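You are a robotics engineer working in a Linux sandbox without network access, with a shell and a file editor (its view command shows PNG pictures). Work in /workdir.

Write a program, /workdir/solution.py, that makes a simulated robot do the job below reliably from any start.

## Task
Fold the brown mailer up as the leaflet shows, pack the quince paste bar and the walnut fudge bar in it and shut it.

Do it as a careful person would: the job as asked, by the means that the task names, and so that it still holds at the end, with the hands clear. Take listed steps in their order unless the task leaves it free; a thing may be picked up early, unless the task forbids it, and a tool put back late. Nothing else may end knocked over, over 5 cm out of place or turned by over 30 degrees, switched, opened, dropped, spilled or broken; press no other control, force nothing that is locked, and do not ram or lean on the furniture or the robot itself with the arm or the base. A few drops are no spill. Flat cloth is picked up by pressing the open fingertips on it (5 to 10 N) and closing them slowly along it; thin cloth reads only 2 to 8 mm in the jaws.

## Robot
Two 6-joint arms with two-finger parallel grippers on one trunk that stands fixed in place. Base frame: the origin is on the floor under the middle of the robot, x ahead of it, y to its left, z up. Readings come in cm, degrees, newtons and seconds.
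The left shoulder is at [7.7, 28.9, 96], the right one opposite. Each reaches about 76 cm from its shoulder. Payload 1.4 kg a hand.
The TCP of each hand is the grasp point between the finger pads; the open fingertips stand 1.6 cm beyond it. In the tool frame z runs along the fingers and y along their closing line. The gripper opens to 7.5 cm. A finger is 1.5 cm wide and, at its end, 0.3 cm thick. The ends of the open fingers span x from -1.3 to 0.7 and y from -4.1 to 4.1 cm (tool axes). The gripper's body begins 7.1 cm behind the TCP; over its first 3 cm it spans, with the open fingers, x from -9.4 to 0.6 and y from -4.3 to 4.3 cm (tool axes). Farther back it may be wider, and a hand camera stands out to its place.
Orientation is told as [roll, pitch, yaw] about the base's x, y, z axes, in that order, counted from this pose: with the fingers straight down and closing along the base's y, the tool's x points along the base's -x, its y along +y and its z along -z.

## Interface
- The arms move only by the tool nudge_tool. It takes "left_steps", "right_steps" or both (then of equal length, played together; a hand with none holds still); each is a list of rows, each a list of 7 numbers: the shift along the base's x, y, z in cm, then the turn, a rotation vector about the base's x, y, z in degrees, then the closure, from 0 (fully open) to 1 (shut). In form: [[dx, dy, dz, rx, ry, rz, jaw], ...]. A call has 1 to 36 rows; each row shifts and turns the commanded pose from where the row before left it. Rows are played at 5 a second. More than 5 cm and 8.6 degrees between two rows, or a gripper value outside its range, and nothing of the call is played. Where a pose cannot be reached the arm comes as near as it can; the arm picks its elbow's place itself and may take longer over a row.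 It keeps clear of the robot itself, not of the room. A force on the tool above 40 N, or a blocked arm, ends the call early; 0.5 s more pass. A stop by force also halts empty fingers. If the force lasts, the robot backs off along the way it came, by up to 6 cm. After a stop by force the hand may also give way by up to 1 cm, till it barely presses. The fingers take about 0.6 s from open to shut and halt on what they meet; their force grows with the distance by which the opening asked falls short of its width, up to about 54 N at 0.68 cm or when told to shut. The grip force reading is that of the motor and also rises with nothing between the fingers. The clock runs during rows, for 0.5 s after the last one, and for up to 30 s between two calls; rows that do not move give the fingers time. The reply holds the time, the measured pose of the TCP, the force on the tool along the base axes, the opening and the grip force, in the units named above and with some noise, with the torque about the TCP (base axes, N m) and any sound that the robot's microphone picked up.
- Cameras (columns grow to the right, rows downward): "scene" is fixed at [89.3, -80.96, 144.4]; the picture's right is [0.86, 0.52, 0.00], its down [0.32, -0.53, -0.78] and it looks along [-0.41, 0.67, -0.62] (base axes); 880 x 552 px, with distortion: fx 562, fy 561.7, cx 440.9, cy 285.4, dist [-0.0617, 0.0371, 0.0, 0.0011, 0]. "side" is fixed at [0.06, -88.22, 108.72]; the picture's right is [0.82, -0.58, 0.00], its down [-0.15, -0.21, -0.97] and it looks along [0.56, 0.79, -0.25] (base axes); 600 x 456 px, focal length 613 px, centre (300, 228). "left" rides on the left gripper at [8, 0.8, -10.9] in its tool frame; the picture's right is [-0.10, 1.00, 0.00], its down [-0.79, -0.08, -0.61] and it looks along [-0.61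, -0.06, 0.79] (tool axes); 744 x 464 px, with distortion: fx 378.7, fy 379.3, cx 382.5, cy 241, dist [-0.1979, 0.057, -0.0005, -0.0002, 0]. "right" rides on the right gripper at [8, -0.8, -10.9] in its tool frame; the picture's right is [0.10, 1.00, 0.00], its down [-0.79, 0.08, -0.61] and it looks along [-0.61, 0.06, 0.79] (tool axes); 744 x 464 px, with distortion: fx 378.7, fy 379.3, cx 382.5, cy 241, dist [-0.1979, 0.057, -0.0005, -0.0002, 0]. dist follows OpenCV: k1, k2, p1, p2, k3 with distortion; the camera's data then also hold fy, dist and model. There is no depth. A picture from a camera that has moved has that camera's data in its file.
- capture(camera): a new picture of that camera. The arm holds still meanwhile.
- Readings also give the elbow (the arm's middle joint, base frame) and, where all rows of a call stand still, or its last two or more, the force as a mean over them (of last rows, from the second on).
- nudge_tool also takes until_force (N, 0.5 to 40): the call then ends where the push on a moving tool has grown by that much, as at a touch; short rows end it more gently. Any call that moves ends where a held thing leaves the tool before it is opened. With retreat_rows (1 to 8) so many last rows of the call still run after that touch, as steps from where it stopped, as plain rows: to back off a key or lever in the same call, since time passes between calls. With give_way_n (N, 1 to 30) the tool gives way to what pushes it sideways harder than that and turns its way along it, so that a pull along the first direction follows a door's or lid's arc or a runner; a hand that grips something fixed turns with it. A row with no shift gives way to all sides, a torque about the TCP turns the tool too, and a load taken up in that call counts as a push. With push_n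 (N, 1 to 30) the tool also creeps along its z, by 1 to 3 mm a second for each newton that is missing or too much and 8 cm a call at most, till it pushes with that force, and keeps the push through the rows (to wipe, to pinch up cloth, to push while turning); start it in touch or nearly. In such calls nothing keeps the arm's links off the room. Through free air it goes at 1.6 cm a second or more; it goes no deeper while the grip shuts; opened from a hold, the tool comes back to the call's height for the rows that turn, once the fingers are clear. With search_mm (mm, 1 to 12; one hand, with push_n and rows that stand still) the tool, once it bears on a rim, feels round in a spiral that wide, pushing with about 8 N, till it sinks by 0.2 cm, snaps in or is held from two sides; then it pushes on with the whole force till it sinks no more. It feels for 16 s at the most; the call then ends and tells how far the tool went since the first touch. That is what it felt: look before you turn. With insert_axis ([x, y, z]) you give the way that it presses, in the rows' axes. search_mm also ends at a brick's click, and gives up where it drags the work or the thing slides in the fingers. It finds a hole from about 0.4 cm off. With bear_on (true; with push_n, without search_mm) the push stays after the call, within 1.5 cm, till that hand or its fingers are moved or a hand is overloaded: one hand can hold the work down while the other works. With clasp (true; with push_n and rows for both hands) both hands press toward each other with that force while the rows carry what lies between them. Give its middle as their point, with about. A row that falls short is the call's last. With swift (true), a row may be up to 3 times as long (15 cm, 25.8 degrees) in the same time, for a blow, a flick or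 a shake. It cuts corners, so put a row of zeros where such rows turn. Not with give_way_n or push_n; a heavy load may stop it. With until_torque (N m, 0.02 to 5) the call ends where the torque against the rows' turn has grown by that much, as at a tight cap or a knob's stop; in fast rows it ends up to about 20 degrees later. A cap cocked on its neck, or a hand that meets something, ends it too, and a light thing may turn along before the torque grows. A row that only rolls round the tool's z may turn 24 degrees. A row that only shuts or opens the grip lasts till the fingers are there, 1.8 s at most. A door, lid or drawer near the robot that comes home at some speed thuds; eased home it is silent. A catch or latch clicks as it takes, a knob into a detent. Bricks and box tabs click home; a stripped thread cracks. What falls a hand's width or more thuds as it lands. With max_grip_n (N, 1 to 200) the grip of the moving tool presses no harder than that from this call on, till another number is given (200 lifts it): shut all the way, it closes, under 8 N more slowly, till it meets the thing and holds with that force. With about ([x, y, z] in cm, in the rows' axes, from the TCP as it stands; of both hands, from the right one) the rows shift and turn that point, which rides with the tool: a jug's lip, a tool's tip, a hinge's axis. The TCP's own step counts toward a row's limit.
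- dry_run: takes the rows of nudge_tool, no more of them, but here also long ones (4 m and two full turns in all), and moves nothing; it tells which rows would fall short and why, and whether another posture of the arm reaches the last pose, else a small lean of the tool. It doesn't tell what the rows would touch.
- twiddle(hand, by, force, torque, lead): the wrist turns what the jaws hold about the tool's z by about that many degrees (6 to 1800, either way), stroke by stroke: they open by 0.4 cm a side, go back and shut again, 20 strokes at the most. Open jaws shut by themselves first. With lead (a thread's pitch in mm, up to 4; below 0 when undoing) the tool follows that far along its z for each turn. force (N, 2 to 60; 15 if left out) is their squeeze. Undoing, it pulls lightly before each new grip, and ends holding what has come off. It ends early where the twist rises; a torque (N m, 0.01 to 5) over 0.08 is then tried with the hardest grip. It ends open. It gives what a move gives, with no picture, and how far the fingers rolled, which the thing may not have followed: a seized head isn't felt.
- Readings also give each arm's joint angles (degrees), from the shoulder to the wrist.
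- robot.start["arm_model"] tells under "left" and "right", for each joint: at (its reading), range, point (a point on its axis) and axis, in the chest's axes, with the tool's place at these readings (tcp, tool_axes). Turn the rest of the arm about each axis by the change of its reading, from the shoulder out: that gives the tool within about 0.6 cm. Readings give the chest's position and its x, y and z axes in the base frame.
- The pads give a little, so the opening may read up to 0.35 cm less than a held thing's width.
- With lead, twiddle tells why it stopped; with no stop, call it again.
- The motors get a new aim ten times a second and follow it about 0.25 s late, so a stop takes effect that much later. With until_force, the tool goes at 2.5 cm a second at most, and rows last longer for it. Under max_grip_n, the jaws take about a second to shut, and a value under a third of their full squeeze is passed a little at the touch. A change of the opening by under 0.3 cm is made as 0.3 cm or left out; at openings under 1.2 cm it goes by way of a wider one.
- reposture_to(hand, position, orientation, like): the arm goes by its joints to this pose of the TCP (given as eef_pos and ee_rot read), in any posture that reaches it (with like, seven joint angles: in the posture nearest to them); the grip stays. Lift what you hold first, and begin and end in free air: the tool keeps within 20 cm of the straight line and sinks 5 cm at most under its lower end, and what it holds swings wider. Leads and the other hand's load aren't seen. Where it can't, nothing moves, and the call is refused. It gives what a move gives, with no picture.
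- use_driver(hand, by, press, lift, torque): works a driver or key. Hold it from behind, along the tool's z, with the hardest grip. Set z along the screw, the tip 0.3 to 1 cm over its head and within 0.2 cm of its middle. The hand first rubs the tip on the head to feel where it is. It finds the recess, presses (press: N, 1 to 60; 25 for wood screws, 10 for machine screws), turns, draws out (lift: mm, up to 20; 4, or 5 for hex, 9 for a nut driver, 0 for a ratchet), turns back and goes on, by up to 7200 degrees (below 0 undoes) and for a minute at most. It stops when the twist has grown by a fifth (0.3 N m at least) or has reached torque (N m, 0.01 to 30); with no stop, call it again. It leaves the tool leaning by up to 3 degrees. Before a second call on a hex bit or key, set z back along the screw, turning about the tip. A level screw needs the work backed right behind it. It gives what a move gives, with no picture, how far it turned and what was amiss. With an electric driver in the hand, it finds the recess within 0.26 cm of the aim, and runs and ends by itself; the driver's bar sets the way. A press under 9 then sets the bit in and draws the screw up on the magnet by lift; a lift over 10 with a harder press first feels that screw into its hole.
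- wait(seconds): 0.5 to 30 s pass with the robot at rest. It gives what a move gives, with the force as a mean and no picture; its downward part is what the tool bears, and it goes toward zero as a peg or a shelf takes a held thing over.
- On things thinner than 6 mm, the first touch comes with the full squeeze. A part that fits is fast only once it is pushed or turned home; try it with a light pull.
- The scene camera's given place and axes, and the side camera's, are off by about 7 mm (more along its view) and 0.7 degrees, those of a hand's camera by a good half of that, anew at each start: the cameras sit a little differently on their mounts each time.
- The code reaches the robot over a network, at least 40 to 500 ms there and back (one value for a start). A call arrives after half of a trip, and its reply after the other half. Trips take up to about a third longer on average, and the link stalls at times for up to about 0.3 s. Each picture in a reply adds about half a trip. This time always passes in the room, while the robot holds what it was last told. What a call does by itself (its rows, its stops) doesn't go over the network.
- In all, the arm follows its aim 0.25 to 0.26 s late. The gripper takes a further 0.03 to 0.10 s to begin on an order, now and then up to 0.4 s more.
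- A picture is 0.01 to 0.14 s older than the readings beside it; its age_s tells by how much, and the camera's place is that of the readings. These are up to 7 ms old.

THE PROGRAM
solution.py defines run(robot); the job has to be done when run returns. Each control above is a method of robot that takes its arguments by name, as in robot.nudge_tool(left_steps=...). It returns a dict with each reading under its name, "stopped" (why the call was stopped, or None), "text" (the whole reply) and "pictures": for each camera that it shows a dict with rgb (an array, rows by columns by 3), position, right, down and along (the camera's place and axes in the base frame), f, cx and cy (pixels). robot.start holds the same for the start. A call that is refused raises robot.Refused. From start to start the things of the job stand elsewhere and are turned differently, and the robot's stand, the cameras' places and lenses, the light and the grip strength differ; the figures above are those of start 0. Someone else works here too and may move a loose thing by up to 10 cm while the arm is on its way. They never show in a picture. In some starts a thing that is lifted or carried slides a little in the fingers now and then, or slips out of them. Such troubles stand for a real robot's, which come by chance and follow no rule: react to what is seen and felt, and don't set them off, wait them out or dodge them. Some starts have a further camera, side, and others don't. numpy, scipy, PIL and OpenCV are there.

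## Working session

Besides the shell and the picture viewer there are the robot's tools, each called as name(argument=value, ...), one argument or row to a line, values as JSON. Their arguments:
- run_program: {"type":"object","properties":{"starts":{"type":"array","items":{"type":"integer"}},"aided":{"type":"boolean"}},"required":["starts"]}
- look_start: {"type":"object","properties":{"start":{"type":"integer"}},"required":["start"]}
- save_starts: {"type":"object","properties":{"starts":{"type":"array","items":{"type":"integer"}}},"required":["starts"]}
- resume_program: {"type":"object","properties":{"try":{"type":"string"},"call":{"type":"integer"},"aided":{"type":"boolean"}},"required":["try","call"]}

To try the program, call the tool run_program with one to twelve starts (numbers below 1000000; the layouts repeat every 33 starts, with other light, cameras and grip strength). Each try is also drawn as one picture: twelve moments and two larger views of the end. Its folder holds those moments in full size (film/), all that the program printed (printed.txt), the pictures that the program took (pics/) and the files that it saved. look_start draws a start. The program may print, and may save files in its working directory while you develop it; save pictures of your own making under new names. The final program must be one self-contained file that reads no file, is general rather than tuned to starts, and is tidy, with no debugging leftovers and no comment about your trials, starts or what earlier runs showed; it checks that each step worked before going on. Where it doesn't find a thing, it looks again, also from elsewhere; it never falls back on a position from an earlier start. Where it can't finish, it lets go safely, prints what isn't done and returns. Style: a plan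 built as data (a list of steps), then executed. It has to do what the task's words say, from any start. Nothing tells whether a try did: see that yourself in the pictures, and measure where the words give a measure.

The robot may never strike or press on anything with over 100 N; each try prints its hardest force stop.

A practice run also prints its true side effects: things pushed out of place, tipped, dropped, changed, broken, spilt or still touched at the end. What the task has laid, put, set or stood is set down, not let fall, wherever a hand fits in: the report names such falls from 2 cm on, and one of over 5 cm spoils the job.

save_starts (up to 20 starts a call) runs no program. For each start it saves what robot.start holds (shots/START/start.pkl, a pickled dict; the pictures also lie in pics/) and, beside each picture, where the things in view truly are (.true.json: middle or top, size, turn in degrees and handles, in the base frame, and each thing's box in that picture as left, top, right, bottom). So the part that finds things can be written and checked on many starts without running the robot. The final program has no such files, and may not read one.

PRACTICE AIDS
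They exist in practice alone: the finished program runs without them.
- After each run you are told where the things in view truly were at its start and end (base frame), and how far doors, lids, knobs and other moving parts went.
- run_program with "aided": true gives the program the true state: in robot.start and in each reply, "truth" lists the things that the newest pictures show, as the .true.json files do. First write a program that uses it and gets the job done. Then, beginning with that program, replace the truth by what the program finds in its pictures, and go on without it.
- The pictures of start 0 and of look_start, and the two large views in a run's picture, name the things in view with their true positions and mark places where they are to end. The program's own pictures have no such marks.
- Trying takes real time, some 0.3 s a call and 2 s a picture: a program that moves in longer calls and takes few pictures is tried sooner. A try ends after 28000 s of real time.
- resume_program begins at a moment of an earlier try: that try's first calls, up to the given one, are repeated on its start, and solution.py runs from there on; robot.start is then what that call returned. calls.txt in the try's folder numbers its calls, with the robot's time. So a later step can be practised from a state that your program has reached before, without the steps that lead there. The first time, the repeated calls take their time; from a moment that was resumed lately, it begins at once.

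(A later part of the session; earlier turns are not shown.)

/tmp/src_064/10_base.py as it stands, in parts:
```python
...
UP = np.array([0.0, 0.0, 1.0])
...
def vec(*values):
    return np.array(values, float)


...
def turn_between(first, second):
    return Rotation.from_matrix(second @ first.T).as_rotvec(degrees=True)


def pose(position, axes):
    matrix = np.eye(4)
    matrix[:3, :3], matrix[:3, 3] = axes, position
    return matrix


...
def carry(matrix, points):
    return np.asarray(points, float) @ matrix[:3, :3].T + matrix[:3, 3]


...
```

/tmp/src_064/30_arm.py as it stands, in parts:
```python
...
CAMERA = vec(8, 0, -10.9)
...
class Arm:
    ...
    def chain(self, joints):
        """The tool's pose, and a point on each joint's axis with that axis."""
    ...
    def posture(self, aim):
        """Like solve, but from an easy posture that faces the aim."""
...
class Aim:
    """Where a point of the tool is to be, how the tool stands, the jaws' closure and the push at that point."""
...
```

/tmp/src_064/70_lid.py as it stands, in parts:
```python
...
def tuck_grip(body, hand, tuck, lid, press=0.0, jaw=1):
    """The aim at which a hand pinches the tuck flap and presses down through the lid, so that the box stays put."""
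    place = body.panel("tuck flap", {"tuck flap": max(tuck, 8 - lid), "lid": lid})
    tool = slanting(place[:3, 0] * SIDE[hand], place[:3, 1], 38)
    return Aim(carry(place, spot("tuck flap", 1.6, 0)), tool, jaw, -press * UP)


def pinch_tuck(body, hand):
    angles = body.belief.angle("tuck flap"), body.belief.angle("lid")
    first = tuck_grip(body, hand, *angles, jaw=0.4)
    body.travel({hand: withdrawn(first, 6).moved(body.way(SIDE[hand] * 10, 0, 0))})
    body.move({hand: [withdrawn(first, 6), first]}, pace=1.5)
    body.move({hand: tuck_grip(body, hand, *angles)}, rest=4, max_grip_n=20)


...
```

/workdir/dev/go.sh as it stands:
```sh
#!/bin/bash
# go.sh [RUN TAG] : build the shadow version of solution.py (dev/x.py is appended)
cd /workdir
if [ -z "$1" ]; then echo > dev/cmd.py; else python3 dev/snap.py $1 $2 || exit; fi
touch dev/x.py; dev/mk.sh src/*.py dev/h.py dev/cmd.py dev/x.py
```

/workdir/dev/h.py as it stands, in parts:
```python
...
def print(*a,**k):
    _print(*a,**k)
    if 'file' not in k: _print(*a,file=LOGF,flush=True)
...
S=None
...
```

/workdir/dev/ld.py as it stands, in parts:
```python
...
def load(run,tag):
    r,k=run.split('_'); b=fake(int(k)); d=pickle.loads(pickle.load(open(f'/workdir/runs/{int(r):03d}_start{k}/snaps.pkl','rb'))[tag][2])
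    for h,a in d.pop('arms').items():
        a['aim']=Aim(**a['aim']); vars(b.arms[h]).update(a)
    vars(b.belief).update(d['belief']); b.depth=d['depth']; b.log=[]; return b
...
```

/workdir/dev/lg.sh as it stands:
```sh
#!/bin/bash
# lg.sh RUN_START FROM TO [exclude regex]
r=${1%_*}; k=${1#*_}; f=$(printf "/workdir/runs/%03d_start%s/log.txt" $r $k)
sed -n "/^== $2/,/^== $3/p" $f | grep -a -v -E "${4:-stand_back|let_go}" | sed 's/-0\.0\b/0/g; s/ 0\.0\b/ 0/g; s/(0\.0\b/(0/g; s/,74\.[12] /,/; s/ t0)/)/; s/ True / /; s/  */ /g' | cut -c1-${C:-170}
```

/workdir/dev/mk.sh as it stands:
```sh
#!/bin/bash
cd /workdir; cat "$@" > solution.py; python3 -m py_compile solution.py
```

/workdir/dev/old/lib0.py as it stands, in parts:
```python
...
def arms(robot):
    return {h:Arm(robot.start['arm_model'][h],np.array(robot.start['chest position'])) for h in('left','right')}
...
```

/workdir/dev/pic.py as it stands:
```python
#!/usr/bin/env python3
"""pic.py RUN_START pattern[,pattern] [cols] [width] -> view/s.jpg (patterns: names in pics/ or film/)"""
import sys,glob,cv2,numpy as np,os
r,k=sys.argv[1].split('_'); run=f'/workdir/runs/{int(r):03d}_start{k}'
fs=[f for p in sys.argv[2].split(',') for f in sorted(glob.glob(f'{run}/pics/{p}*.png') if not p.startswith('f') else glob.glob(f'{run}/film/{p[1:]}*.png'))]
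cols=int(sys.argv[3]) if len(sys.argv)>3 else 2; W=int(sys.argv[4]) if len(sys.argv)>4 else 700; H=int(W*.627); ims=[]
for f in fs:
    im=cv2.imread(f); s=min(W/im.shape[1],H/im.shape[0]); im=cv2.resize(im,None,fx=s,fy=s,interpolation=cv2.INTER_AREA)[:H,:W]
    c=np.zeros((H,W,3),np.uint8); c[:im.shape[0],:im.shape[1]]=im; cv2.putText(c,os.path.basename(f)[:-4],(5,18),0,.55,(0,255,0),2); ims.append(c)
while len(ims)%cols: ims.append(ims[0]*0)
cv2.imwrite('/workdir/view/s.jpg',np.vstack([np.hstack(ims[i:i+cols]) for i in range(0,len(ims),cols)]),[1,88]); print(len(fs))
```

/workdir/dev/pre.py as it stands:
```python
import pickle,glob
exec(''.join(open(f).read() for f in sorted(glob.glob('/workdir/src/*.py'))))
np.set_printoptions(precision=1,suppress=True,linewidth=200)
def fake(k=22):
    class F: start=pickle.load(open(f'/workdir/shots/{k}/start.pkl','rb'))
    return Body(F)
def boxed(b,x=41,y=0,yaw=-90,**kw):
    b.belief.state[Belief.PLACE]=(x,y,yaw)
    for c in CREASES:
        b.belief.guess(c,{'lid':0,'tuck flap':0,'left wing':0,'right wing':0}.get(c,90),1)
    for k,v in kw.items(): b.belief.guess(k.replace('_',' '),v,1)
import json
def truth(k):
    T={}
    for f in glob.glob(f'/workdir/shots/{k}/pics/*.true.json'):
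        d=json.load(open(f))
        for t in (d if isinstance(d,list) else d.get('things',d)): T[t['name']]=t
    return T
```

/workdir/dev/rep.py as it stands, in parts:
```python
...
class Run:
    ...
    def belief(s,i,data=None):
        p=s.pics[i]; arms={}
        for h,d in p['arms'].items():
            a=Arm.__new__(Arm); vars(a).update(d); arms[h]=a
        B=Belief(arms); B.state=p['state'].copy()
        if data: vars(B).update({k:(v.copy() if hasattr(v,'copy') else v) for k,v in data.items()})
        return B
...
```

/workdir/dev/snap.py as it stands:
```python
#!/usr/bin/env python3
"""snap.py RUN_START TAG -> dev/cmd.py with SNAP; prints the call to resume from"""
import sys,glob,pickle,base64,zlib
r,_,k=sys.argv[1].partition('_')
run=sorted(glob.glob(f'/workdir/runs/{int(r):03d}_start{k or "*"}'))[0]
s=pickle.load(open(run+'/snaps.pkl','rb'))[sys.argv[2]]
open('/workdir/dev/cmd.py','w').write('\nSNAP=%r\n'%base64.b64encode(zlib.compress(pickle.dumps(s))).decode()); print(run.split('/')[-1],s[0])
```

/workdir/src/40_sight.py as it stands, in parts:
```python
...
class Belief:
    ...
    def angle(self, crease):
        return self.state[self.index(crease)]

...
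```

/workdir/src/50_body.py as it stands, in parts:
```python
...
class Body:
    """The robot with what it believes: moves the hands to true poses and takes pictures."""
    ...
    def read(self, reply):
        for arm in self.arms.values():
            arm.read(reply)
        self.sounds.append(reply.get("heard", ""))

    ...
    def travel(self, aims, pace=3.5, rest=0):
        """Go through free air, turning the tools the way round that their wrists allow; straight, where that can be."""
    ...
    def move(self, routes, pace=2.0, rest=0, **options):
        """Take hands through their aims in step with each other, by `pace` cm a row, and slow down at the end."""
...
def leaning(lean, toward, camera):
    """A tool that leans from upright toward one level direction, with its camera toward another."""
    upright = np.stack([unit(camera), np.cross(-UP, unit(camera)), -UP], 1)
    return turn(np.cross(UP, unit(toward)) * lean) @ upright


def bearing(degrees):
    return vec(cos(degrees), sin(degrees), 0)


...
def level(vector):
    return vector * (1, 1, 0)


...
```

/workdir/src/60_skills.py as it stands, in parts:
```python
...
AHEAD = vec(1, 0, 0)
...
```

resume_program(
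  try="065_start1",
  call=71,
  aided=true,
)

```text
start 1: the program ran to its end; ended at 169 s after 19 calls; force stops 0; side effects: sweets box is still touched; picture: runs/072_start1/film.png
truly, at the start (base frame, cm): brown mailer middle [38.7, -9.2, 74.1], turned -118.0 degrees; quince paste bar middle [45.6, 25.8, 74.9], turned -127.0 degrees; brown mailer inside top [39.0, -9.4, 74.3], turned -118.0 degrees; walnut fudge bar middle [46.0, -40.2, 74.8], turned -36.0 degrees; brown mailer right inner wall middle [29.8, -26.1, 74.1], turned to 0.0 degrees (shut 90.0, open 0.0); brown mailer right wall top middle [31.3, -23.2, 74.1], turned to 0.0 degrees (shut 90.0, open 0.0); brown mailer right back ear middle [40.9, -23.4, 74.1], turned to 0.0 degrees (shut 90.0, open 0.0); brown mailer right outer wall middle [32.9, -20.2, 74.1], turned to -0.0 degrees (shut 90.0, open 0.0); brown mailer right lid wing middle [49.1, -26.5, 74.1], turned to 0.0 degrees (shut 90.0, open 0.0); brown mailer right front ear middle [25.7, -15.4, 74.1], turned to -0.0 degrees (shut 90.0, open 0.0); brown mailer left front ear middle [36.5, 5.0, 74.1], turned to -0.0 degrees (shut 90.0, open 0.0); brown mailer back wall middle [46.4, -13.3, 74.1], turned to -0.0 degrees (shut 90.0, open 0.0); brown mailer front wall middle [31.0, -5.2, 74.1], turned to -0.0 degrees (shut 90.0, open 0.0); brown mailer lid middle [53.9, -17.3, 74.1], turned to 0.0 degrees (shut 90.0, open 0.0); brown mailer left outer wall middle [44.5, 1.8, 74.1], turned to -0.0 degrees (shut 90.0, open 0.0); brown mailer left wall top middle [46.1, 4.8, 74.1], turned to 0.0 degrees (shut 90.0, open 0.0)
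truly, at the end (base frame, cm): brown mailer middle [38.2, 8.1, 74.1], turned -177.0 degrees; quince paste bar middle [42.2, 41.5, 74.9], turned 180.0 degrees; brown mailer inside top [38.2, 7.7, 74.3], turned -177.0 degrees; walnut fudge bar middle [42.7, -41.5, 74.8], turned 1.0 degrees; brown mailer back wall middle [38.6, -0.6, 74.1], turned to 0.0 degrees (shut 90.0, open 0.0); brown mailer right outer wall middle [25.8, 7.6, 74.2], turned to 0.0 degrees (shut 90.0, open 0.0); brown mailer front wall middle [37.8, 16.7, 75.0], turned to 16.4 degrees (shut 90.0, open 0.0); brown mailer right back ear middle [27.1, -0.9, 74.2], turned to 0.0 degrees (shut 90.0, open 0.0); brown mailer right wall top middle [22.4, 7.4, 74.2], turned to -0.0 degrees (shut 90.0, open 0.0); brown mailer right front ear middle [26.3, 16.1, 75.0], turned to 0.0 degrees (shut 90.0, open 0.0); brown mailer left outer wall middle [50.6, 8.7, 74.2], turned to 0.3 degrees (shut 90.0, open 0.0); brown mailer left back ear middle [50.1, 0.1, 74.2], turned to 0.0 degrees (shut 90.0, open 0.0); brown mailer lid middle [39.0, -9.1, 74.1], turned to -0.0 degrees (shut 90.0, open 0.0); brown mailer right inner wall middle [19.1, 7.3, 74.2], turned to 0.0 degrees (shut 90.0, open 0.0); brown mailer right lid wing middle [28.6, -9.6, 74.2], turned to 0.0 degrees (shut 90.0, open 0.0); brown mailer left front ear middle [49.3, 17.1, 75.0], turned to 0.1 degrees (shut 90.0, open 0.0)
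truly, parts that move: brown mailer right inner wall turns from 90 (shut) to 0 (open) degrees: 0 at the start, 0 to 0 on the way, 0 at the end; brown mailer right wall top turns from 90 (shut) to 0 (open) degrees: 0 at the start, 0 to 0 on the way, -0 at the end; brown mailer right back ear turns from 90 (shut) to 0 (open) degrees: 0 at the start, 0 to 0 on the way, 0 at the end; brown mailer right outer wall turns from 90 (shut) to 0 (open) degrees: -0 at the start, -0 to -0 on the way, 0 at the end; brown mailer right lid wing turns from 90 (shut) to 0 (open) degrees: 0 at the start, 0 to 0 on the way, 0 at the end; brown mailer right front ear turns from 90 (shut) to 0 (open) degrees: -0 at the start, -0 to -0 on the way, 0 at the end; brown mailer left front ear turns from 90 (shut) to 0 (open) degrees: -0 at the start, -0 to 0.1 on the way, 0.1 at the end; brown mailer back wall turns from 90 (shut) to 0 (open) degrees: -0 at the start, -0 to -0 on the way, 0 at the end
touch -0.0 tip 3.69 -11.86 0.11 F [-1.8  9.6  2.7]
dip 4.9 tip 3.54 -11.77 0.35 F [2.1 7.3 0.5]
lean1 5.1 tip 3.50 -11.63 0.41 F [0.7 5.8 0.5]
lean2 4.6 tip 3.57 -11.60 0.35 F [-0.7  2.1  2. ]
lift 11 7.3 tip 3.63 -11.17 0.21 F [-2.7  3.8 -0.1]
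lift 18 12.5 tip 3.59 -11.08 0.75 F [ 0.3  6.2 -4. ]
lift 26 18.2 tip 3.58 -10.93 1.35 F [ 0.5  7.2 -4. ]
lift 33 25.5 tip 3.58 -10.65 2.06 F [-1.   6.4 -3.5]
lift 40 34.8 tip 3.57 -10.06 2.81 F [ 0.9  5.1 -2.1]
rest 16.4 tip 3.07 -16.77 5.99 F [-1.5 -1.1 -1.1]
END  call 90 t169 cpu0 pics 3 M(38.2,8.1,74.1 y-177 t0) err(-0.0 0.3 -0.4) fwall=-0/16
tries
```

```bash
cd /workdir
for k in 0 5; do echo "#### $k"; C=190 dev/lg.sh 65_$k "16.1" "17.2" "let_go" | head -48; done
```

```text
#### 0
== 16.1 fold the tuck flap call 699 t1293 M(38.5,-0.3,y-90) err(1.1 -0.2 0.4) Ltop=90/93 Lin=90/86 Rtop=89/93 Rin=90/86
 700 pinch_tuck r(13.9 5.2 23.4) 
 701 pinch_tuck r(0.4 5.8 18.4)e(0.4 -0.2 -0.3) 
 702 pinch_tuck r(0.4 5.8 18.4)e(0.4 -0.1 -0.3)w0.24 g24 tuck=14
 quince paste bar [40.8 -0.5 75.2] y-91 t0
 walnut fudge bar [40.2 -0.6 77. ] y91 t0
 EXTRA 703 nudge_tool {'stopped in row 29 (right hand)': 'the arm was blocked; the commanded pose is now the measured one'} stopped in row 29 (right hand): the arm was blocked; the commanded
 703 crease_tuck r(0.4 6.4 17.7)w0.24 g24 lid=0 tuck=82 M(40.8,-0.3,y-90)
fold the tuck flap: the move was cut short (stopped in row 29 (right hand): the arm was blocked; the commanded pose is now the measured one)
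 708 stand_back l(-22.2 -9.7 25.8) r(22.3 -10.4 25.0)e(0.2 -0.3 -0.8) tuck=51
 look#51 712 slr 772/822 err(1.0 -0.1 0.4) lid=-5/-0 Ltop=90/93 Lin=90/86 Rtop=89/93 Rin=90/86 | 
== 17.1 shut the lid call 712 t1322 M(40.8,-0.3,y-90) err(1.0 -0.1 0.4) lid=-5/-0 Ltop=90/93 Lin=90/86 Rtop=89/93 Rin=90/86
 713 back_box l(-12.5 8.9 9.7) lid=-5
 714 back_box l(1.6 8.4 4.8) 
 quince paste bar [39.9 -0.4 75.2] y-87 t0
 walnut fudge bar [39.4 -0.5 77. ] y94 t0
 715 back_box l(1.5 6.6 4.4) lid=-3 M(39.9,-0.2,y-86)
 look#52 718 slr 414/450 err(0.8 -0.2 0.3) Ltop=90/93 Lin=90/86 Rtop=89/93 Rin=90/86 | 
 719 tuck_in r(1.5 3.7 23.8) 
 720 tuck_in r(0 4.4 20.3) 
 721 tuck_in r(-0.1 -1.7 17.2)e(-0.1 1.1 0.5) l(2.1 7.8 4.9) lid=21 tuck=64
 722 tuck_in r(-0.2 -4.7 14.7) l(1.9 7.6 4.1) lid=36 tuck=66
 723 tuck_in r(-0.1 -5.8 12.9) l(1.8 7.4 4.3) lid=46 tuck=64
 724 tuck_in r(0 -6.0 11.3) l(2.0 7.3 4.4) lid=54 tuck=69
 quince paste bar [40.9 -0.2 75.2] y-86 t0
 walnut fudge bar [40.4 -0.4 77. ] y95 t0
 725 tuck_in r(0.1 -4.8 10.5) l(2.0 7.1 4.3)e(0 -0.6 -0.1) lid=57 tuck=74 M(41.0,0.0,y-85)
 quince paste bar [41.4 -0.2 75.2] y-86 t0
 walnut fudge bar [40.9 -0.3 77. ] y95 t0
 726 tuck_in r(0 -3.6 10.2)e(0 1.1 0.3) l(2.2 7.4 4.4) tuck=93 M(41.5,0.0,y-84)
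 727 tuck_in r(0 -3.6 10.3)e(0 1.0 0.8) l(2.1 7.4 4.4) lid=55
 728 tuck_in r(-0.1 -4.0 9.5)e(-0.1 0.9 1.0) l(2.1 7.5 4.4) lid=60
 729 tuck_in r(-0.2 -4.7 8.3)e(-0.2 0.3 0.9) l(1.9 7.5 4.4) lid=67 tuck=82
 730 tuck_in r(-0.2 -5.3 6.6) l(1.9 7.5 4.4) lid=76 tuck=72
 731 tuck_in r(0 -5.2 6.6) l(1.9 7.4 4.4) 
 732 tuck_in r(0.2 -2.6 8.5)e(0.2 -0.3 -0.4) l(2.1 8.7 4.7) lid=78 tuck=53
 733 tuck_in r(0.4 -2.4 7.0)e(0.4 0.4 1.0)F(2 -5 18) fwall=91 lid=89 tuck=23
 734 ease_off r(0.3 -2.4 14.9) l(-3.1 11.0 10.1)F(0 5 -1) lid=55 tuck=39
 735 stand_back l(-23.1 -8.6 25.7) r(21.3 -12.1 25.8) 
 look#53 738 slr 865/883 err(1.1 -0.2 0) fwall=87/91 Ltop=90/93 Lin=90/86 Rtop=89/93 Rwing=94/90 | 
== 17.2 shut the lid call 738 t1381 M(41.6,0.1,y-84) err(1.1 -0.2 0) fwall=87/91 Ltop=90/93 Lin=90/86 Rtop=89/93 Rwing=94/90
#### 5
== 16.1 fold the tuck flap call 607 t1137 M(40.0,0.1,y-89) err(0.5 -0.1 0.5) tuck=12/15 Ltop=90/93 Lin=90/86 Rtop=90/93 Rin=90/86
 608 pinch_tuck r(13.6 5.0 23.3) 
 609 pinch_tuck r(0.1 5.7 18.5) 
 610 pinch_tuck r(0 5.9 18.2)e(0 -0.1 -0.6)w0.25 g19 tuck=13
 quince paste bar [42.3 1.1 75.2] y-89 t0
 walnut fudge bar [41.4 0.1 77. ] y92 t0
 EXTRA 611 nudge_tool {'stopped in row 29 (right hand)': 'the arm was blocked; the commanded pose is now the measured one'} stopped in row 29 (right hand): the arm was blocked; the commanded
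 611 crease_tuck r(0.2 6.5 17.5)w0.25 g18 lid=0 tuck=81 M(42.0,0.2,y-89)
fold the tuck flap: the move was cut short (stopped in row 29 (right hand): the arm was blocked; the commanded pose is now the measured one)
 617 stand_back l(-22.6 -9.4 26.0) r(21.9 -11.2 25.3)e(0 -0.2 -0.6) 
 look#38 621 slr 835/834 err(0.5 -0.1 0.4) Ltop=90/93 Lin=90/86 Rtop=90/93 Rin=90/86 | 
== 17.1 shut the lid call 621 t1168 M(42.0,0.1,y-89) err(0.5 -0.1 0.4) Ltop=90/93 Lin=90/86 Rtop=90/93 Rin=90/86
 622 back_box l(-12.7 9.0 9.9) 
 623 back_box l(1.2 8.7 5.0)e(-0.3 0.4 0.4) 
 quince paste bar [41.7 1.1 75.2] y-87 t0
 walnut fudge bar [40.8 0.1 77. ] y95 t0
 624 back_box l(1.1 6.8 4.5)e(-0.4 0.5 -0.1)F(1 5 -1) lid=-2 M(41.4,0.2,y-86)
 look#39 627 slr 442/443 err(0.5 -0.1 0.1) Ltop=90/93 Lin=90/86 Rtop=90/93 Rin=90/86 | 
 628 tuck_in r(1.4 3.5 23.6)F(-2 5 2) 
 629 tuck_in r(0.1 4.4 20.5) 
 630 tuck_in r(0 -1.9 17.2)e(0 1.2 0.6) l(1.4 7.6 4.8) lid=22 tuck=60
 631 tuck_in r(-0.1 -5.1 14.5) l(1.4 7.2 4.1) lid=38 tuck=62
 632 tuck_in r(-0.1 -6.0 12.7) l(1.5 7.3 4.7) lid=47 tuck=64
 633 tuck_in r(0.1 -6.1 11.5) l(1.5 7.0 4.7) lid=53 tuck=68
 quince paste bar [42.7 1.4 75.2] y-85 t0
 walnut fudge bar [41.9 0.4 77. ] y96 t0
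 634 tuck_in r(0 -4.9 10.3) l(1.5 6.8 4.4)e(0 -0.6 -0.1) lid=59 tuck=74 M(42.5,0.5,y-84)
 635 tuck_in r(0 -4.1 9.9)e(0 0.8 0.1) l(1.5 7.0 4.4) tuck=91 M(42.8,0.5,y-84)
 636 tuck_in r(0 -3.8 10.1)e(0 0.8 0.6) l(1.6 7.1 4.4) 
 637 tuck_in r(0 -4.0 9.2)e(0 0.9 0.8) l(1.6 7.1 4.5) lid=62
 638 tuck_in r(-0.1 -4.7 8.1)e(-0.1 0.5 0.8) l(1.5 7.1 4.5) lid=69 tuck=82
 639 tuck_in r(-0.2 -5.2 6.8)e(-0.2 0.1 0.5) l(1.5 7.2 4.5) lid=76 tuck=75
 640 tuck_in r(-0.2 -5.3 6.5) l(1.5 7.2 4.5) lid=78 tuck=72
 641 tuck_in r(0.2 -2.7 8.5) l(1.3 8.6 4.8) tuck=52
 642 tuck_in r(0.3 -2.4 7.1)e(0.3 0.4 1.1)F(3 -5 16) fwall=91 lid=88 tuck=28
 643 ease_off r(0.5 -2.4 14.9) l(-4.3 10.9 10.5)F(-1 -7 0) lid=54 tuck=42 M(43.3,0.6,y-84)
 644 stand_back l(-23.1 -8.6 25.9) r(21.4 -12.1 26.0) 
 look#40 647 slr 849/844 err(0.5 -0.2 0.1) fwall=88/91 Ltop=90/93 Lin=89/86 Rtop=89/93 Rin=90/86 | 
== 17.2 shut the lid call 647 t1225 M(43.3,0.6,y-84) err(0.5 -0.2 0.1) fwall=88/91 Ltop=90/93 Lin=89/86 Rtop=89/93 Rin=90/86
```

```bash
cd /workdir && for k in 6 22 31; do echo "#### $k"; C=130 dev/lg.sh 65_$k "16.1" "17.2" "let_go|bar \[|stand_back|look#" | head -36; done; grep -n "^70[0-3]\b" runs/065_start0/calls.txt | cut -c1-300
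```

```text
#### 6
== 16.1 fold the tuck flap call 601 t1232 M(40.8,-0.7,y-90) err(0.3 0.2 0.7) Ltop=90/93 Lin=90/86 Rtop=89/93 Rin=90/86
 602 pinch_tuck r(13.6 5.0 23.4) 
 603 pinch_tuck r(-0.1 5.7 18.8) 
 604 pinch_tuck r(-0.1 5.7 18.4)w0.25 g24 
 605 crease_tuck r(-0.1 6.3 17.6)F(0 1 9)w0.25 g23 lid=-10 tuck=93
 606 crease_tuck r(0 4.2 18.2)w0.25 g22 lid=1 tuck=53
 607 crease_tuck r(-0.1 1.8 17.9)F(1 2 5)w0.25 g23 lid=11 tuck=50
 608 crease_tuck r(-0.1 -0.6 17.0)w0.25 g23 lid=22 tuck=46 M(40.4,-0.7,y-90)
 609 crease_tuck r(0 -1.6 16.5)w0.25 g23 lid=27
 610 crease_tuck r(0 -2.6 15.9)F(0 -1 6)w0.25 g23 lid=33 tuck=44
 612 crease_tuck r(0.1 -0.8 16.9)e(0.1 0.3 0.4)w0.25 g23 lid=23 tuck=48
 613 release_tuck r(-0.1 0.7 17.4) lid=15 tuck=51
 614 release_tuck r(20.4 -4.3 19.6) 
== 17.1 shut the lid call 618 t1279 M(40.2,-0.6,y-90) err(0.3 0.1 0.7) Ltop=90/93 Lin=90/86 Rtop=89/93 Rin=90/86
 619 back_box l(-12.5 8.9 9.7)F(1 -6 1) 
 620 back_box l(1.5 8.5 4.7) 
 621 back_box l(1.4 6.6 4.3) M(40.0,-0.6,y-88)
 625 tuck_in r(1.4 -0.5 22.9) 
 626 tuck_in r(0 0.3 19.1) 
 627 tuck_in r(-0.1 -2.2 17.1)e(-0.1 0.5 0.2) l(1.5 7.1 4.4) lid=26 tuck=55
 628 tuck_in r(-0.1 -4.1 15.1)e(-0.1 0.4 0.3) l(1.6 6.7 3.9) lid=37 tuck=61
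 629 tuck_in r(-0.1 -5.7 12.8) l(1.5 6.6 3.9) lid=49 tuck=64
 630 tuck_in r(0.1 -5.8 11.6) l(1.7 6.6 4.8)e(0.1 -0.2 0.5) lid=53 tuck=73
 631 tuck_in r(0.5 -4.9 10.4)e(0.5 0.1 -0.3) l(1.7 6.5 4.6)e(0.1 -0.3 0.4) lid=57 tuck=83 M(40.7,-0.6,y-84)
 632 tuck_in r(0.4 -4.0 10.2)e(0.4 0.7 0.2)F(0 -4 4) l(1.6 6.6 4.4) tuck=101
 633 tuck_in r(0.4 -3.6 10.0)e(0.4 0.8 0.3)F(1 -4 3) l(1.7 6.6 4.4) tuck=108
 634 tuck_in r(0.3 -3.8 9.3)e(0.3 0.9 0.7) l(1.7 6.7 4.2) lid=60 tuck=111
 635 tuck_in r(-0.4 -4.1 8.6)e(-0.4 0.9 1.0) l(1.6 6.6 4.2) 
 636 tuck_in r(-0.6 -4.7 7.4)e(-0.6 0.5 0.9) l(1.6 6.5 4.0) lid=67 tuck=107
 637 tuck_in r(-0.6 -5.0 6.9)e(-0.6 0.2 0.4) l(1.5 6.5 4.0) lid=71 tuck=103
 638 tuck_in r(0.4 -2.3 8.5)e(0.4 -0.1 -0.4) l(1.6 8.0 4.4) lid=76 tuck=100
 639 tuck_in r(0.5 -2.6 6.3)e(0.5 0 0.1)F(-0 -3 13) lid=92 tuck=88
 640 ease_off r(0.6 -2.4 14.2) l(-3.8 10.2 9.5)e(-0.1 0.2 -0.5) 
The mailer is folded, packed and shut.
END 17.1 call 644 t1341 cpu34 pics 147 M(40.6,-0.5,y-84) err(0.3 0.2 0.5) tuck=85/88 Ltop=90/93 Lin=90/86 Rtop=89/93 Rin=90/86
tries 2.2 5.2 7.2 13.2
#### 22
== 16.1 fold the tuck flap call 510 t1018 M(39.3,0.5,y-90) err(-0.2 0.1 0.6) Ltop=89/94 Lin=90/86 Rtop=90/93 Rin=90/86
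 511 pinch_tuck r(13.3 5.2 23.4)e(-0.4 0.5 0) 
 512 pinch_tuck r(-0.2 5.6 18.3) 
 513 pinch_tuck r(-0.2 5.7 18.2)e(-0.2 0.2 -0.6)w0.26 g22 
 514 crease_tuck r(-0.3 6.7 17.7)e(-0.3 0.2 0.5)F(1 0 9)w0.26 g22 bwall=89 lid=-10 tuck=93
 515 crease_tuck r(-0.2 4.3 18.1)w0.26 g22 bwall=91 lid=2 tuck=51
 516 crease_tuck r(-0.3 1.9 17.8)e(-0.3 0.4 0.2)F(-1 0 5)w0.26 g22 lid=11 M(39.0,0.5,y-90)
 517 crease_tuck r(-0.2 -0.4 17.1)w0.26 g22 lid=22 tuck=46 M(38.7,0.4,y-89)
 518 crease_tuck r(-0.1 -1.7 16.4)w0.26 g22 lid=29 tuck=44
 519 crease_tuck r(-0.1 -2.6 15.7)w0.26 g21 lid=35 tuck=40
 521 crease_tuck r(-0.1 -0.6 16.8)e(-0.1 0.5 0.3)w0.26 g22 lid=23 tuck=47
 522 release_tuck r(-0.2 1.0 17.2) lid=15 tuck=51
 523 release_tuck r(20.0 -4.0 20.3)e(-0.4 0.3 0.7) 
== 17.1 shut the lid call 527 t1061 M(38.6,0.6,y-90) err(-0.2 0 0.4) Ltop=89/94 Lin=90/86 Rtop=90/93 Rin=90/86
 528 back_box l(-12.5 8.9 9.7) 
 529 back_box l(1.5 8.3 4.6) 
 530 back_box l(1.5 6.6 4.3) 
 534 tuck_in r(0.9 -0.5 22.9)F(3 -4 -2) 
 535 tuck_in r(-0.4 0.2 18.9) 
 536 tuck_in r(-0.4 -2.2 17.1)e(-0.4 0.5 0.2) l(1.8 7.1 4.5) lid=27 tuck=55
 537 tuck_in r(-0.4 -4.1 15.0)e(-0.4 0.4 0.2) l(1.5 6.8 4.0) lid=38 tuck=60 M(38.4,0.6,y-89)
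 538 tuck_in r(-0.3 -5.4 12.9) l(1.6 6.6 3.9) lid=48 tuck=64
 539 tuck_in r(-0.2 -5.7 11.9) l(1.6 6.5 4.4) lid=52 tuck=69
 540 tuck_in r(0.3 -5.0 10.7) l(1.6 6.3 4.7)e(0 -0.5 0.4) lid=56 tuck=83 M(38.8,0.5,y-85)
 541 tuck_in r(0.2 -4.0 10.1)e(0.2 0.6 0.1) l(1.7 6.4 4.6)e(0.1 -0.5 0.3) tuck=104
 542 tuck_in r(0.2 -3.7 9.9)e(0.2 0.7 0.2) l(1.8 6.6 4.3) tuck=108 M(39.2,0.5,y-86)
 543 tuck_in r(0.2 -3.8 9.4)e(0.2 0.9 0.7) l(1.7 6.6 4.2) lid=60
 544 tuck_in r(0 -4.3 8.4)e(0 0.6 0.8) l(1.7 6.6 4.2) lid=64
 545 tuck_in r(-0.2 -4.9 7.0)e(-0.2 0.3 0.6) l(1.6 6.6 4.1) lid=71 tuck=103
 546 tuck_in r(-0.2 -4.9 7.0)e(-0.2 0.3 0.5) l(1.6 6.6 4.1) 
 547 tuck_in r(0.2 -2.1 8.8) l(1.7 8.0 4.5) lid=76 tuck=101
 548 tuck_in r(0.2 -2.5 6.5)F(1 -2 14) lid=92 tuck=88
 549 ease_off r(0 -2.2 14.5) l(-3.7 9.8 9.7) 
The mailer is folded, packed and shut.
END 17.1 call 553 t1118 cpu28 pics 106 M(39.0,0.5,y-85) err(-0.1 0.1 -0.2) tuck=85/88 Ltop=89/94 Lin=90/86 Rtop=90/93 Rin=90/86
tries 7.2
#### 31
== 16.1 fold the tuck flap call 489 t927 M(40.7,0.5,y-89) err(-0.2 -0.2 -0.1) Ltop=90/93 Lin=90/86 Rtop=90/93 Rin=90/86
 490 pinch_tuck r(13.7 4.5 23.1) 
 491 pinch_tuck r(0 5.1 18.4) 
 492 pinch_tuck r(0 5.2 17.9)e(0 -0.3 -0.9)w0.23 g20 tuck=10
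 493 crease_tuck r(0 6.4 17.8)e(0 -0.3 0.6)F(1 -2 9)w0.23 g20 bwall=89 lid=-7 tuck=90
 494 crease_tuck r(0 4.0 18.0)w0.23 g20 bwall=91 lid=3 tuck=49
 495 crease_tuck r(0 1.4 17.6)w0.23 g20 lid=14 tuck=46 M(40.3,0.5,y-89)
 496 crease_tuck r(0 -0.1 17.0)w0.23 g20 lid=21
 497 crease_tuck r(0 -1.5 16.4)w0.23 g20 lid=28 tuck=44 Ltop=93 M(40.0,0.5,y-89)
 498 crease_tuck r(0 -2.4 15.8)F(2 -1 6)w0.23 g20 lid=34 tuck=41
 500 crease_tuck r(0.1 -1.0 16.6)w0.23 g20 lid=25 tuck=45
 501 release_tuck r(0 0.7 17.0) lid=16 tuck=49
 502 release_tuck r(20.3 -4.3 19.7) 
== 17.1 shut the lid call 506 t968 M(39.9,0.5,y-89) err(-0.3 -0.2 -0.5) Ltop=90/93 Lin=90/86 Rtop=89/93 Rin=90/86
 507 back_box l(-12.6 8.8 9.8) 
 508 back_box l(1.4 8.3 4.8) 
 509 back_box l(1.4 6.5 4.4) M(39.7,0.5,y-88)
 513 tuck_in r(1.3 -1.0 22.5) 
 514 tuck_in r(0.1 -0.3 18.8) 
 515 tuck_in r(0 -2.5 17.0) l(1.5 6.9 4.6) lid=27 tuck=54
 516 tuck_in r(0 -4.5 14.8) l(1.6 6.8 4.2) lid=39 tuck=61
 517 tuck_in r(0 -5.6 12.8) l(1.6 6.8 4.2) lid=48 tuck=64
 518 tuck_in r(0.2 -5.8 11.6) l(1.6 6.6 4.3) lid=53 tuck=72
 519 tuck_in r(0.5 -5.0 10.5)e(0.5 0.1 -0.2) l(1.5 6.4 4.5) lid=57 tuck=85 M(40.2,0.6,y-84)
 520 tuck_in r(0.4 -4.0 10.1)e(0.4 0.6 0.1)F(2 -5 5) l(1.5 6.4 4.6) tuck=105
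 521 tuck_in r(0.4 -3.7 10.1)e(0.4 0.7 0.3)F(2 -3 4) l(1.6 6.4 4.5) tuck=111
 522 tuck_in r(0.1 -3.8 9.3)e(0.1 0.9 0.6) l(1.6 6.5 4.3) lid=60 M(40.6,0.7,y-84)
 523 tuck_in r(-0.4 -4.0 8.6)e(-0.4 1.0 1.0) l(1.6 6.6 4.3) tuck=114
 524 tuck_in r(-0.5 -4.5 7.5)e(-0.5 0.7 1.0) l(1.6 6.5 4.2) lid=66 tuck=110
 525 tuck_in r(-0.5 -4.9 6.8)e(-0.5 0.2 0.3) l(1.6 6.5 4.2) lid=72 tuck=103
 526 tuck_in r(0.3 -2.6 8.6)e(0.3 -0.4 -0.3) l(1.5 7.8 4.6) lid=77 tuck=100
 527 tuck_in r(0.4 -2.8 6.5)e(0.4 -0.1 0.4)F(3 -3 15) lid=92 tuck=88
 528 ease_off r(0.7 -3.0 14.1)e(0.3 -0.2 -0.4) l(-3.9 9.7 10.0) 
The mailer is folded, packed and shut.
END 17.1 call 532 t1023 cpu28 pics 105 M(40.4,0.8,y-84) err(-0.3 -0.2 0.3) tuck=84/88 Ltop=90/93 Lin=90/86 Rtop=89/93 Rin=90/86
tries 7.2
700:700 1297.0 s nudge_tool
701:701 1300.0 s nudge_tool
702:702 1304.1 s nudge_tool
703:703 1311.0 s nudge_tool
```

```bash
cd /workdir && cat dev/ld.py; sed -n 1,40p dev/dry.py | cut -c1-200
```

```text
exec(open('/workdir/dev/pre.py').read())
from scipy.spatial import cKDTree
def load(run,tag):
    r,k=run.split('_'); b=fake(int(k)); d=pickle.loads(pickle.load(open(f'/workdir/runs/{int(r):03d}_start{k}/snaps.pkl','rb'))[tag][2])
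    for h,a in d.pop('arms').items():
        a['aim']=Aim(**a['aim']); vars(b.arms[h]).update(a)
    vars(b.belief).update(d['belief']); b.depth=d['depth']; b.log=[]; return b
def cmd_points(a):
    q=copy(a); q.joints=a.asked; q.reading=a.command; q.flaws=0*a.flaws; return q.parts(True)
def gap(b):
    L,R=(cmd_points(b.arms[h]) for h in HANDS)
    return min((cKDTree(p).query(q)[0].min(),i,j) for i,p in enumerate(L) for j,q in enumerate(R))
def play(b,arms,commands,**o):
    for a,(c,j) in zip(arms,commands[-1]):
        a.command=a.chain(c)[0]; a.asked=c; a.jaw=j; a.joints=a.goal; a.reading=a.chain(a.goal)[0]; a.opening=7.5*(1-j)
    b.log.append((gap(b),max(np.linalg.norm(a.command[:3,3]-a.reading[:3,3]) for a in b.arms.values())))
Body.play=play; Body.wait=lambda b,s:None
class Stop(Exception): pass
def look(b,*a,**k): raise Stop
Body.look=look
#!/usr/bin/env python3
"""dry.py [starts] : run src on a kinematic fake (python errors, unreachable aims, clearance of travel)"""
import sys,pickle,glob,json,os,io,contextlib,traceback
exec(open('/workdir/dev/pre.py').read())
exec(open('/workdir/dev/fake.py').read())
for k in (sys.argv[1:] or ['22']):
    F=Fake(int(k)); out=io.StringIO()
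    try:
        with contextlib.redirect_stdout(out): run(F)
        print(k,F.rows//5,'s',F.looks,'looks',' | '.join(out.getvalue().splitlines())[:int(os.environ.get('W',400))])
    except Exception: print(k,'\n'.join(out.getvalue().splitlines()[-2:])); print(''.join(traceback.format_exc().splitlines(1)[-10:]))
```

```bash
cd /workdir && cat > /tmp/t1.py <<'E'
exec(open('/workdir/dev/ld.py').read())
np.set_printoptions(precision=0,suppress=True,linewidth=200)
old=Body.play
def play(b,arms,commands,**o):
    old(b,arms,commands,**o); b.cmds=[c[0][0] for c in commands]
Body.play=play
for k in (0,5,6,22,31,8):
    b=load(f'65_{k}','16.1'); hand='right'; A=b.arms[hand]
    pinch_tuck(b,hand); now=b.belief.angle('tuck flap')
    b.move({hand: [tuck_grip(b, hand, *step, 7) for step in np.linspace((now, -3), (95, -15), 8)]}, pace=0.5)
    c=np.array(b.cmds); print(k,b.belief.place,len(c),'first',c[0],'last',c[-1],'lead',c[-1]-A.goal,'maxstep',abs(np.diff(c,axis=0)).max(0), 'flaws',A.flaws[:6])
print(A.limits)
E
python3 /tmp/t1.py; python3 dev/pic.py 65_5 f10 >/dev/null; ls runs/065_start5 | head -20
```

```text
0 [ 40.  -1. -90.] 17 first [ 30.  28.  87.  43.  60. -57.] last [ 41.  37. 144. -65.  89. -84.] lead [ 0.  3.  2. 10.  0.  2.] maxstep [1. 5. 6. 9. 2. 3.] flaws [ 1.  1. -0. -3.  4.  1.]
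5 [ 41.   0. 272.] 17 first [ 31.  34.  77.  48.  65. -55.] last [ 42.  38. 139. -61.  94. -81.] lead [ 0.  3.  2. 10. -0.  2.] maxstep [1. 4. 7. 9. 2. 3.] flaws [-0. -1.  0. -3. -2. -2.]
6 [ 41.  -1. -89.] 17 first [ 30.  28.  86.  39.  61. -57.] last [ 42.  36. 144. -69.  91. -83.] lead [ 0.  3.  2. 10.  0.  2.] maxstep [ 1.  5.  7. 10.  2.  3.] flaws [ 1.  1. -0.  1.  2.  1.]
22 [ 39.   1. -89.] 17 first [ 33.  27.  89.  38.  66. -54.] last [ 46.  36. 143. -68.  97. -83.] lead [ 0.  3.  2. 10.  0.  2.] maxstep [1. 5. 6. 9. 3. 3.] flaws [ 0.  1. -0.  1. -1.  1.]
31 [ 40.   0. -89.] 17 first [ 31.  33.  78.  45.  64. -51.] last [ 43.  38. 139. -64.  95. -78.] lead [ 0.  3.  2. 10.  0.  2.] maxstep [1. 5. 8. 9. 3. 3.] flaws [-0.  1.  0. -0. -2. -4.]
8 [ 41.   0. 271.] 17 first [ 32.  28.  86.  38.  65. -51.] last [ 44.  37. 141. -68.  95. -78.] lead [ 0.  3.  2. 10.  0.  2.] maxstep [1. 5. 6. 9. 2. 3.] flaws [ 0. -0.  2.  1. -1. -4.]
[[-148.  -88.    2.  -88.    2. -118.]
 [ 173.  118.  175.   88.  178.  118.]]
calls.txt
film
film.png
log.txt
looks.pkl
pics
printed.txt
snaps.pkl
solution.py
```

```bash
cd /workdir && C=230 dev/lg.sh 65_28 "2.1" "2.3" "let_go|look#" | head -24; C=200 dev/lg.sh 65_10 "3.1" "4.1" "let_go|look#|stand_back|slide_blank|ease_off" | head -30
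```

```text
== 2.1 clear the walnut fudge bar out of the way call 38 t50 M(32.5,0.9,y-91) err(0.1 -0.1 -0.5) 
 bar walnut [18, 19, 20] [ 27.2 -36.6 138.9] err [-0.3 0.1 -1.1]
 bar walnut [18, 19, 20] [ 27.2 -36.6 138.9] err [-0.3 0.1 -1.1]
 EXTRA 39 nudge_tool {'right hand out of reach, approached as far as the arm can': "row 11 (row 11: the arm would meet the robot's body; short by 0.8 cm and 5.0 degrees)"} None
 EXTRA 40 nudge_tool {'right hand out of reach, approached as far as the arm can': "row 1 (row 1: the arm would meet the robot's body; short by 1.3 cm and 7.0 degrees)"} None
 40 take_bar r(29.5 -6.6 15.5) 
clear the walnut fudge bar out of the way: the move was cut short (row 1 (row 1: the arm would meet the robot's body; short by 1.3 cm and 7.0 degrees))
 46 stand_back l(-22.2 -3.4 26.1) r(21.0 -1.6 27.6)e(-1.3 0.7 1.8) 
== 2.2 clear the walnut fudge bar out of the way call 50 t67 M(32.5,0.9,y-91) err(0.1 -0.1 -0.5) 
 bar walnut [21, 22, 23] [ 27.2 -36.6 138.9] err [-0.3 0.1 -1.1]
 bar walnut [21, 22, 23] [ 27.2 -36.6 138.9] err [-0.3 0.1 -1.1]
 EXTRA 51 nudge_tool {'right hand out of reach, approached as far as the arm can': "row 11 (row 11: the arm would meet the robot's body; short by 0.8 cm and 4.0 degrees)"} None
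 EXTRA 52 nudge_tool {'right hand out of reach, approached as far as the arm can': "row 1 (row 1: the arm would meet the robot's body; short by 1.3 cm and 7.0 degrees)"} None
 52 take_bar r(29.6 -6.5 15.5) 
clear the walnut fudge bar out of the way: the move was cut short (row 1 (row 1: the arm would meet the robot's body; short by 1.3 cm and 7.0 degrees))
 58 stand_back l(-22.2 -3.5 25.8) r(21.1 -1.6 27.6)e(-1.2 0.7 1.7) 
== 2.3 clear the walnut fudge bar out of the way call 62 t83 M(32.5,0.9,y-91) err(0.1 -0.1 -0.5) 
== 3.1 lay the blank crosswise call 66 t104 M(40.3,0.2,y-75) err(0.2 0.4 0.4) 
== 3.2 lay the blank crosswise call 84 t133 M(41.8,-5.5,y-38) err(0.2 0.2 -0.2) 
== 3.3 lay the blank crosswise call 102 t158 M(42.8,-7.0,y-34) err(0.2 0.3 0.5) 
 EXTRA 115 nudge_tool {'left hand out of reach, approached as far as the arm can': "row 5 (row 5: the arm would meet the robot's body; short by 0.6 cm and 1.0 degrees)"} None
== 3.4 lay the blank crosswise call 122 t185 M(45.2,-8.6,y-33) err(0.2 0.3 0.5) 
== 3.5 lay the blank crosswise call 140 t210 M(47.0,-9.7,y-32) err(0.2 0.3 0.7) 
== 3.6 lay the blank crosswise call 158 t236 M(49.9,-9.9,y-19) err(0.3 0.3 -0.1) 
 EXTRA 171 nudge_tool {'left hand out of reach, approached as far as the arm can': "row 3 (row 3: the arm would meet the robot's body; short by 0.8 cm and 1.0 degrees)"} None
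 EXTRA 172 nudge_tool {'left hand out of reach, approached as far as the arm can': "row 1 (row 1: the arm would meet the robot's body; short by 0.7 cm and 1.0 degrees)"} None
 EXTRA 173 nudge_tool {'left hand out of reach, approached as far as the arm can': "row 1 (row 1: the arm would meet the robot's body; short by 0.6 cm and 1.0 degrees)"} None
lay the blank crosswise: the move was cut short (row 1 (row 1: the arm would meet the robot's body; short by 0.6 cm and 1.0 degrees))
== 3.7 lay the blank crosswise call 184 t270 M(46.2,-6.7,y7) err(0.3 0.3 -0.1) 
== 4.1 raise the front wall call 202 t292 M(39.4,-9.4,y1) err(0.1 0.3 0.3) 
```

View /workdir/runs/065_start28/film.png

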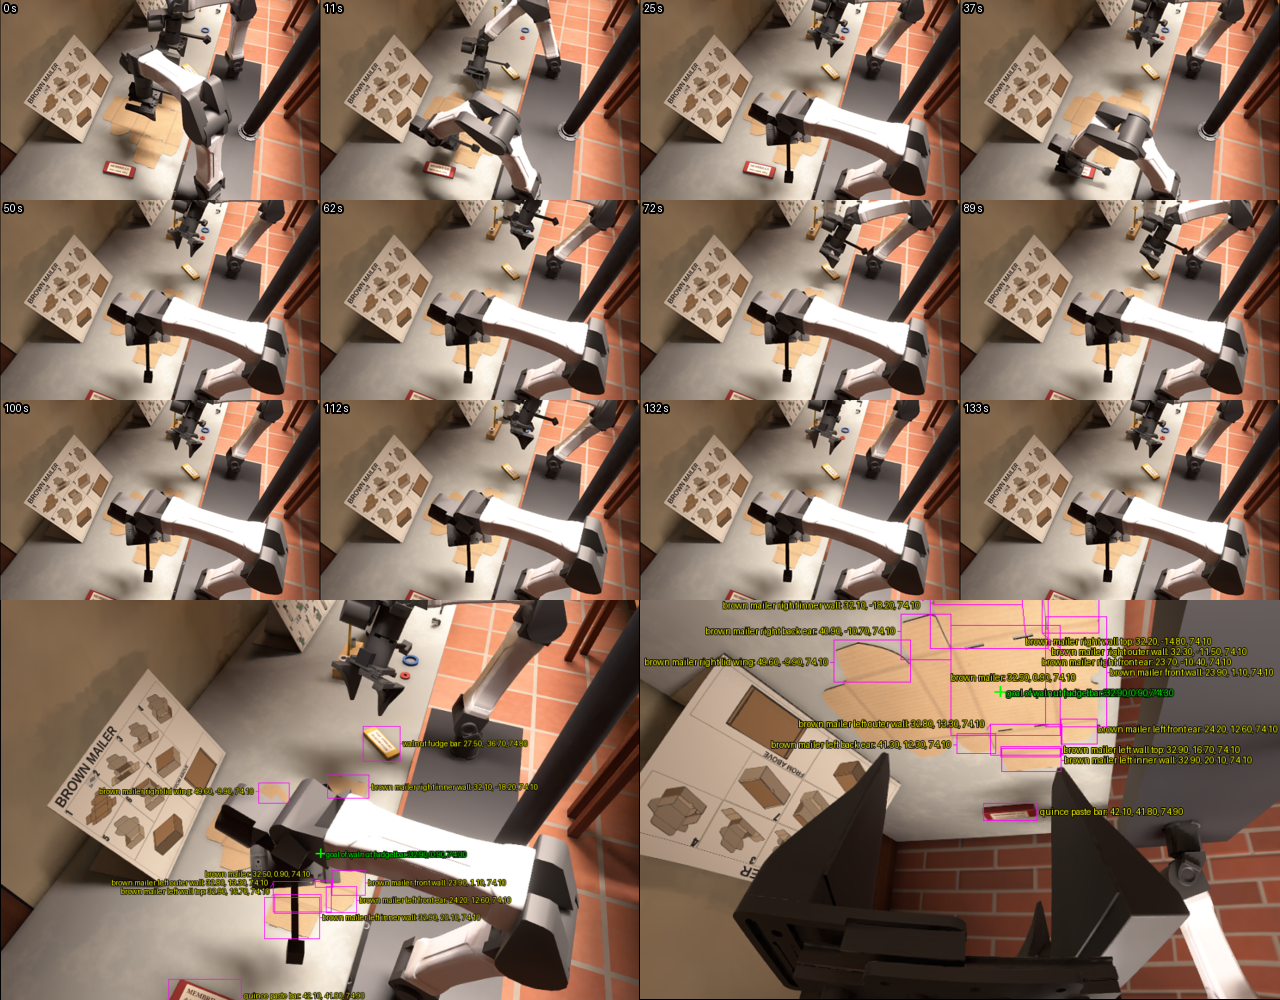

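```bash
cd /workdir && cp dev/x.py /tmp/x_pry2.py && cat > dev/x.py <<'E'
def EXP(b):
    A=b.arms['right']
    b.travel({'right':Aim(vec(36,-32,88),leaning(0,-AHEAD,-AHEAD),0)},rest=1)
    def ok(aim):
        j,miss=A.posture(aim)
        if miss>.5: return None
        rows=[]; cur=A.command
        for s in np.linspace(0,1,7)[1:]:
            g=A.chain(A.asked+(j-A.asked)*s)[0]; rows.append([*(g[:3,3]-cur[:3,3]).tolist(),*turn_between(cur[:3,:3],g[:3,:3]).tolist(),0]); cur=g
        r=S.robot.dry_run(right_steps=rows); return 'meet' not in r['text']
    for lean,z in ((0,75),(0,83.5),(20,75),(20,83.5),(0,90)):
        o=[]
        for brg,cam in ((0,180),(-15,140),(30,180),(30,230),(55,200)):
            lo,hi=14,36
            def aim(d): return Aim(A.points[0]*(1,1,0)+d*bearing(brg)+z*UP,leaning(lean,bearing(cam),bearing(cam)),0)
            for _ in range(5):
                m=(lo+hi)/2
                if ok(aim(m)): hi=m
                else: lo=m
            c=carry(aim(hi).pose(),CAMERA); o.append('b%d c%d d%.1f cam(%.0f %.0f %.0f) r%.1f'%(brg,cam,hi,*c,np.linalg.norm(level(c-A.points[0]))))
        print('lean',lean,'z',z,' | '.join(o))
E
dev/go.sh 65_28 2.1
```

```text
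065_start28 38
```

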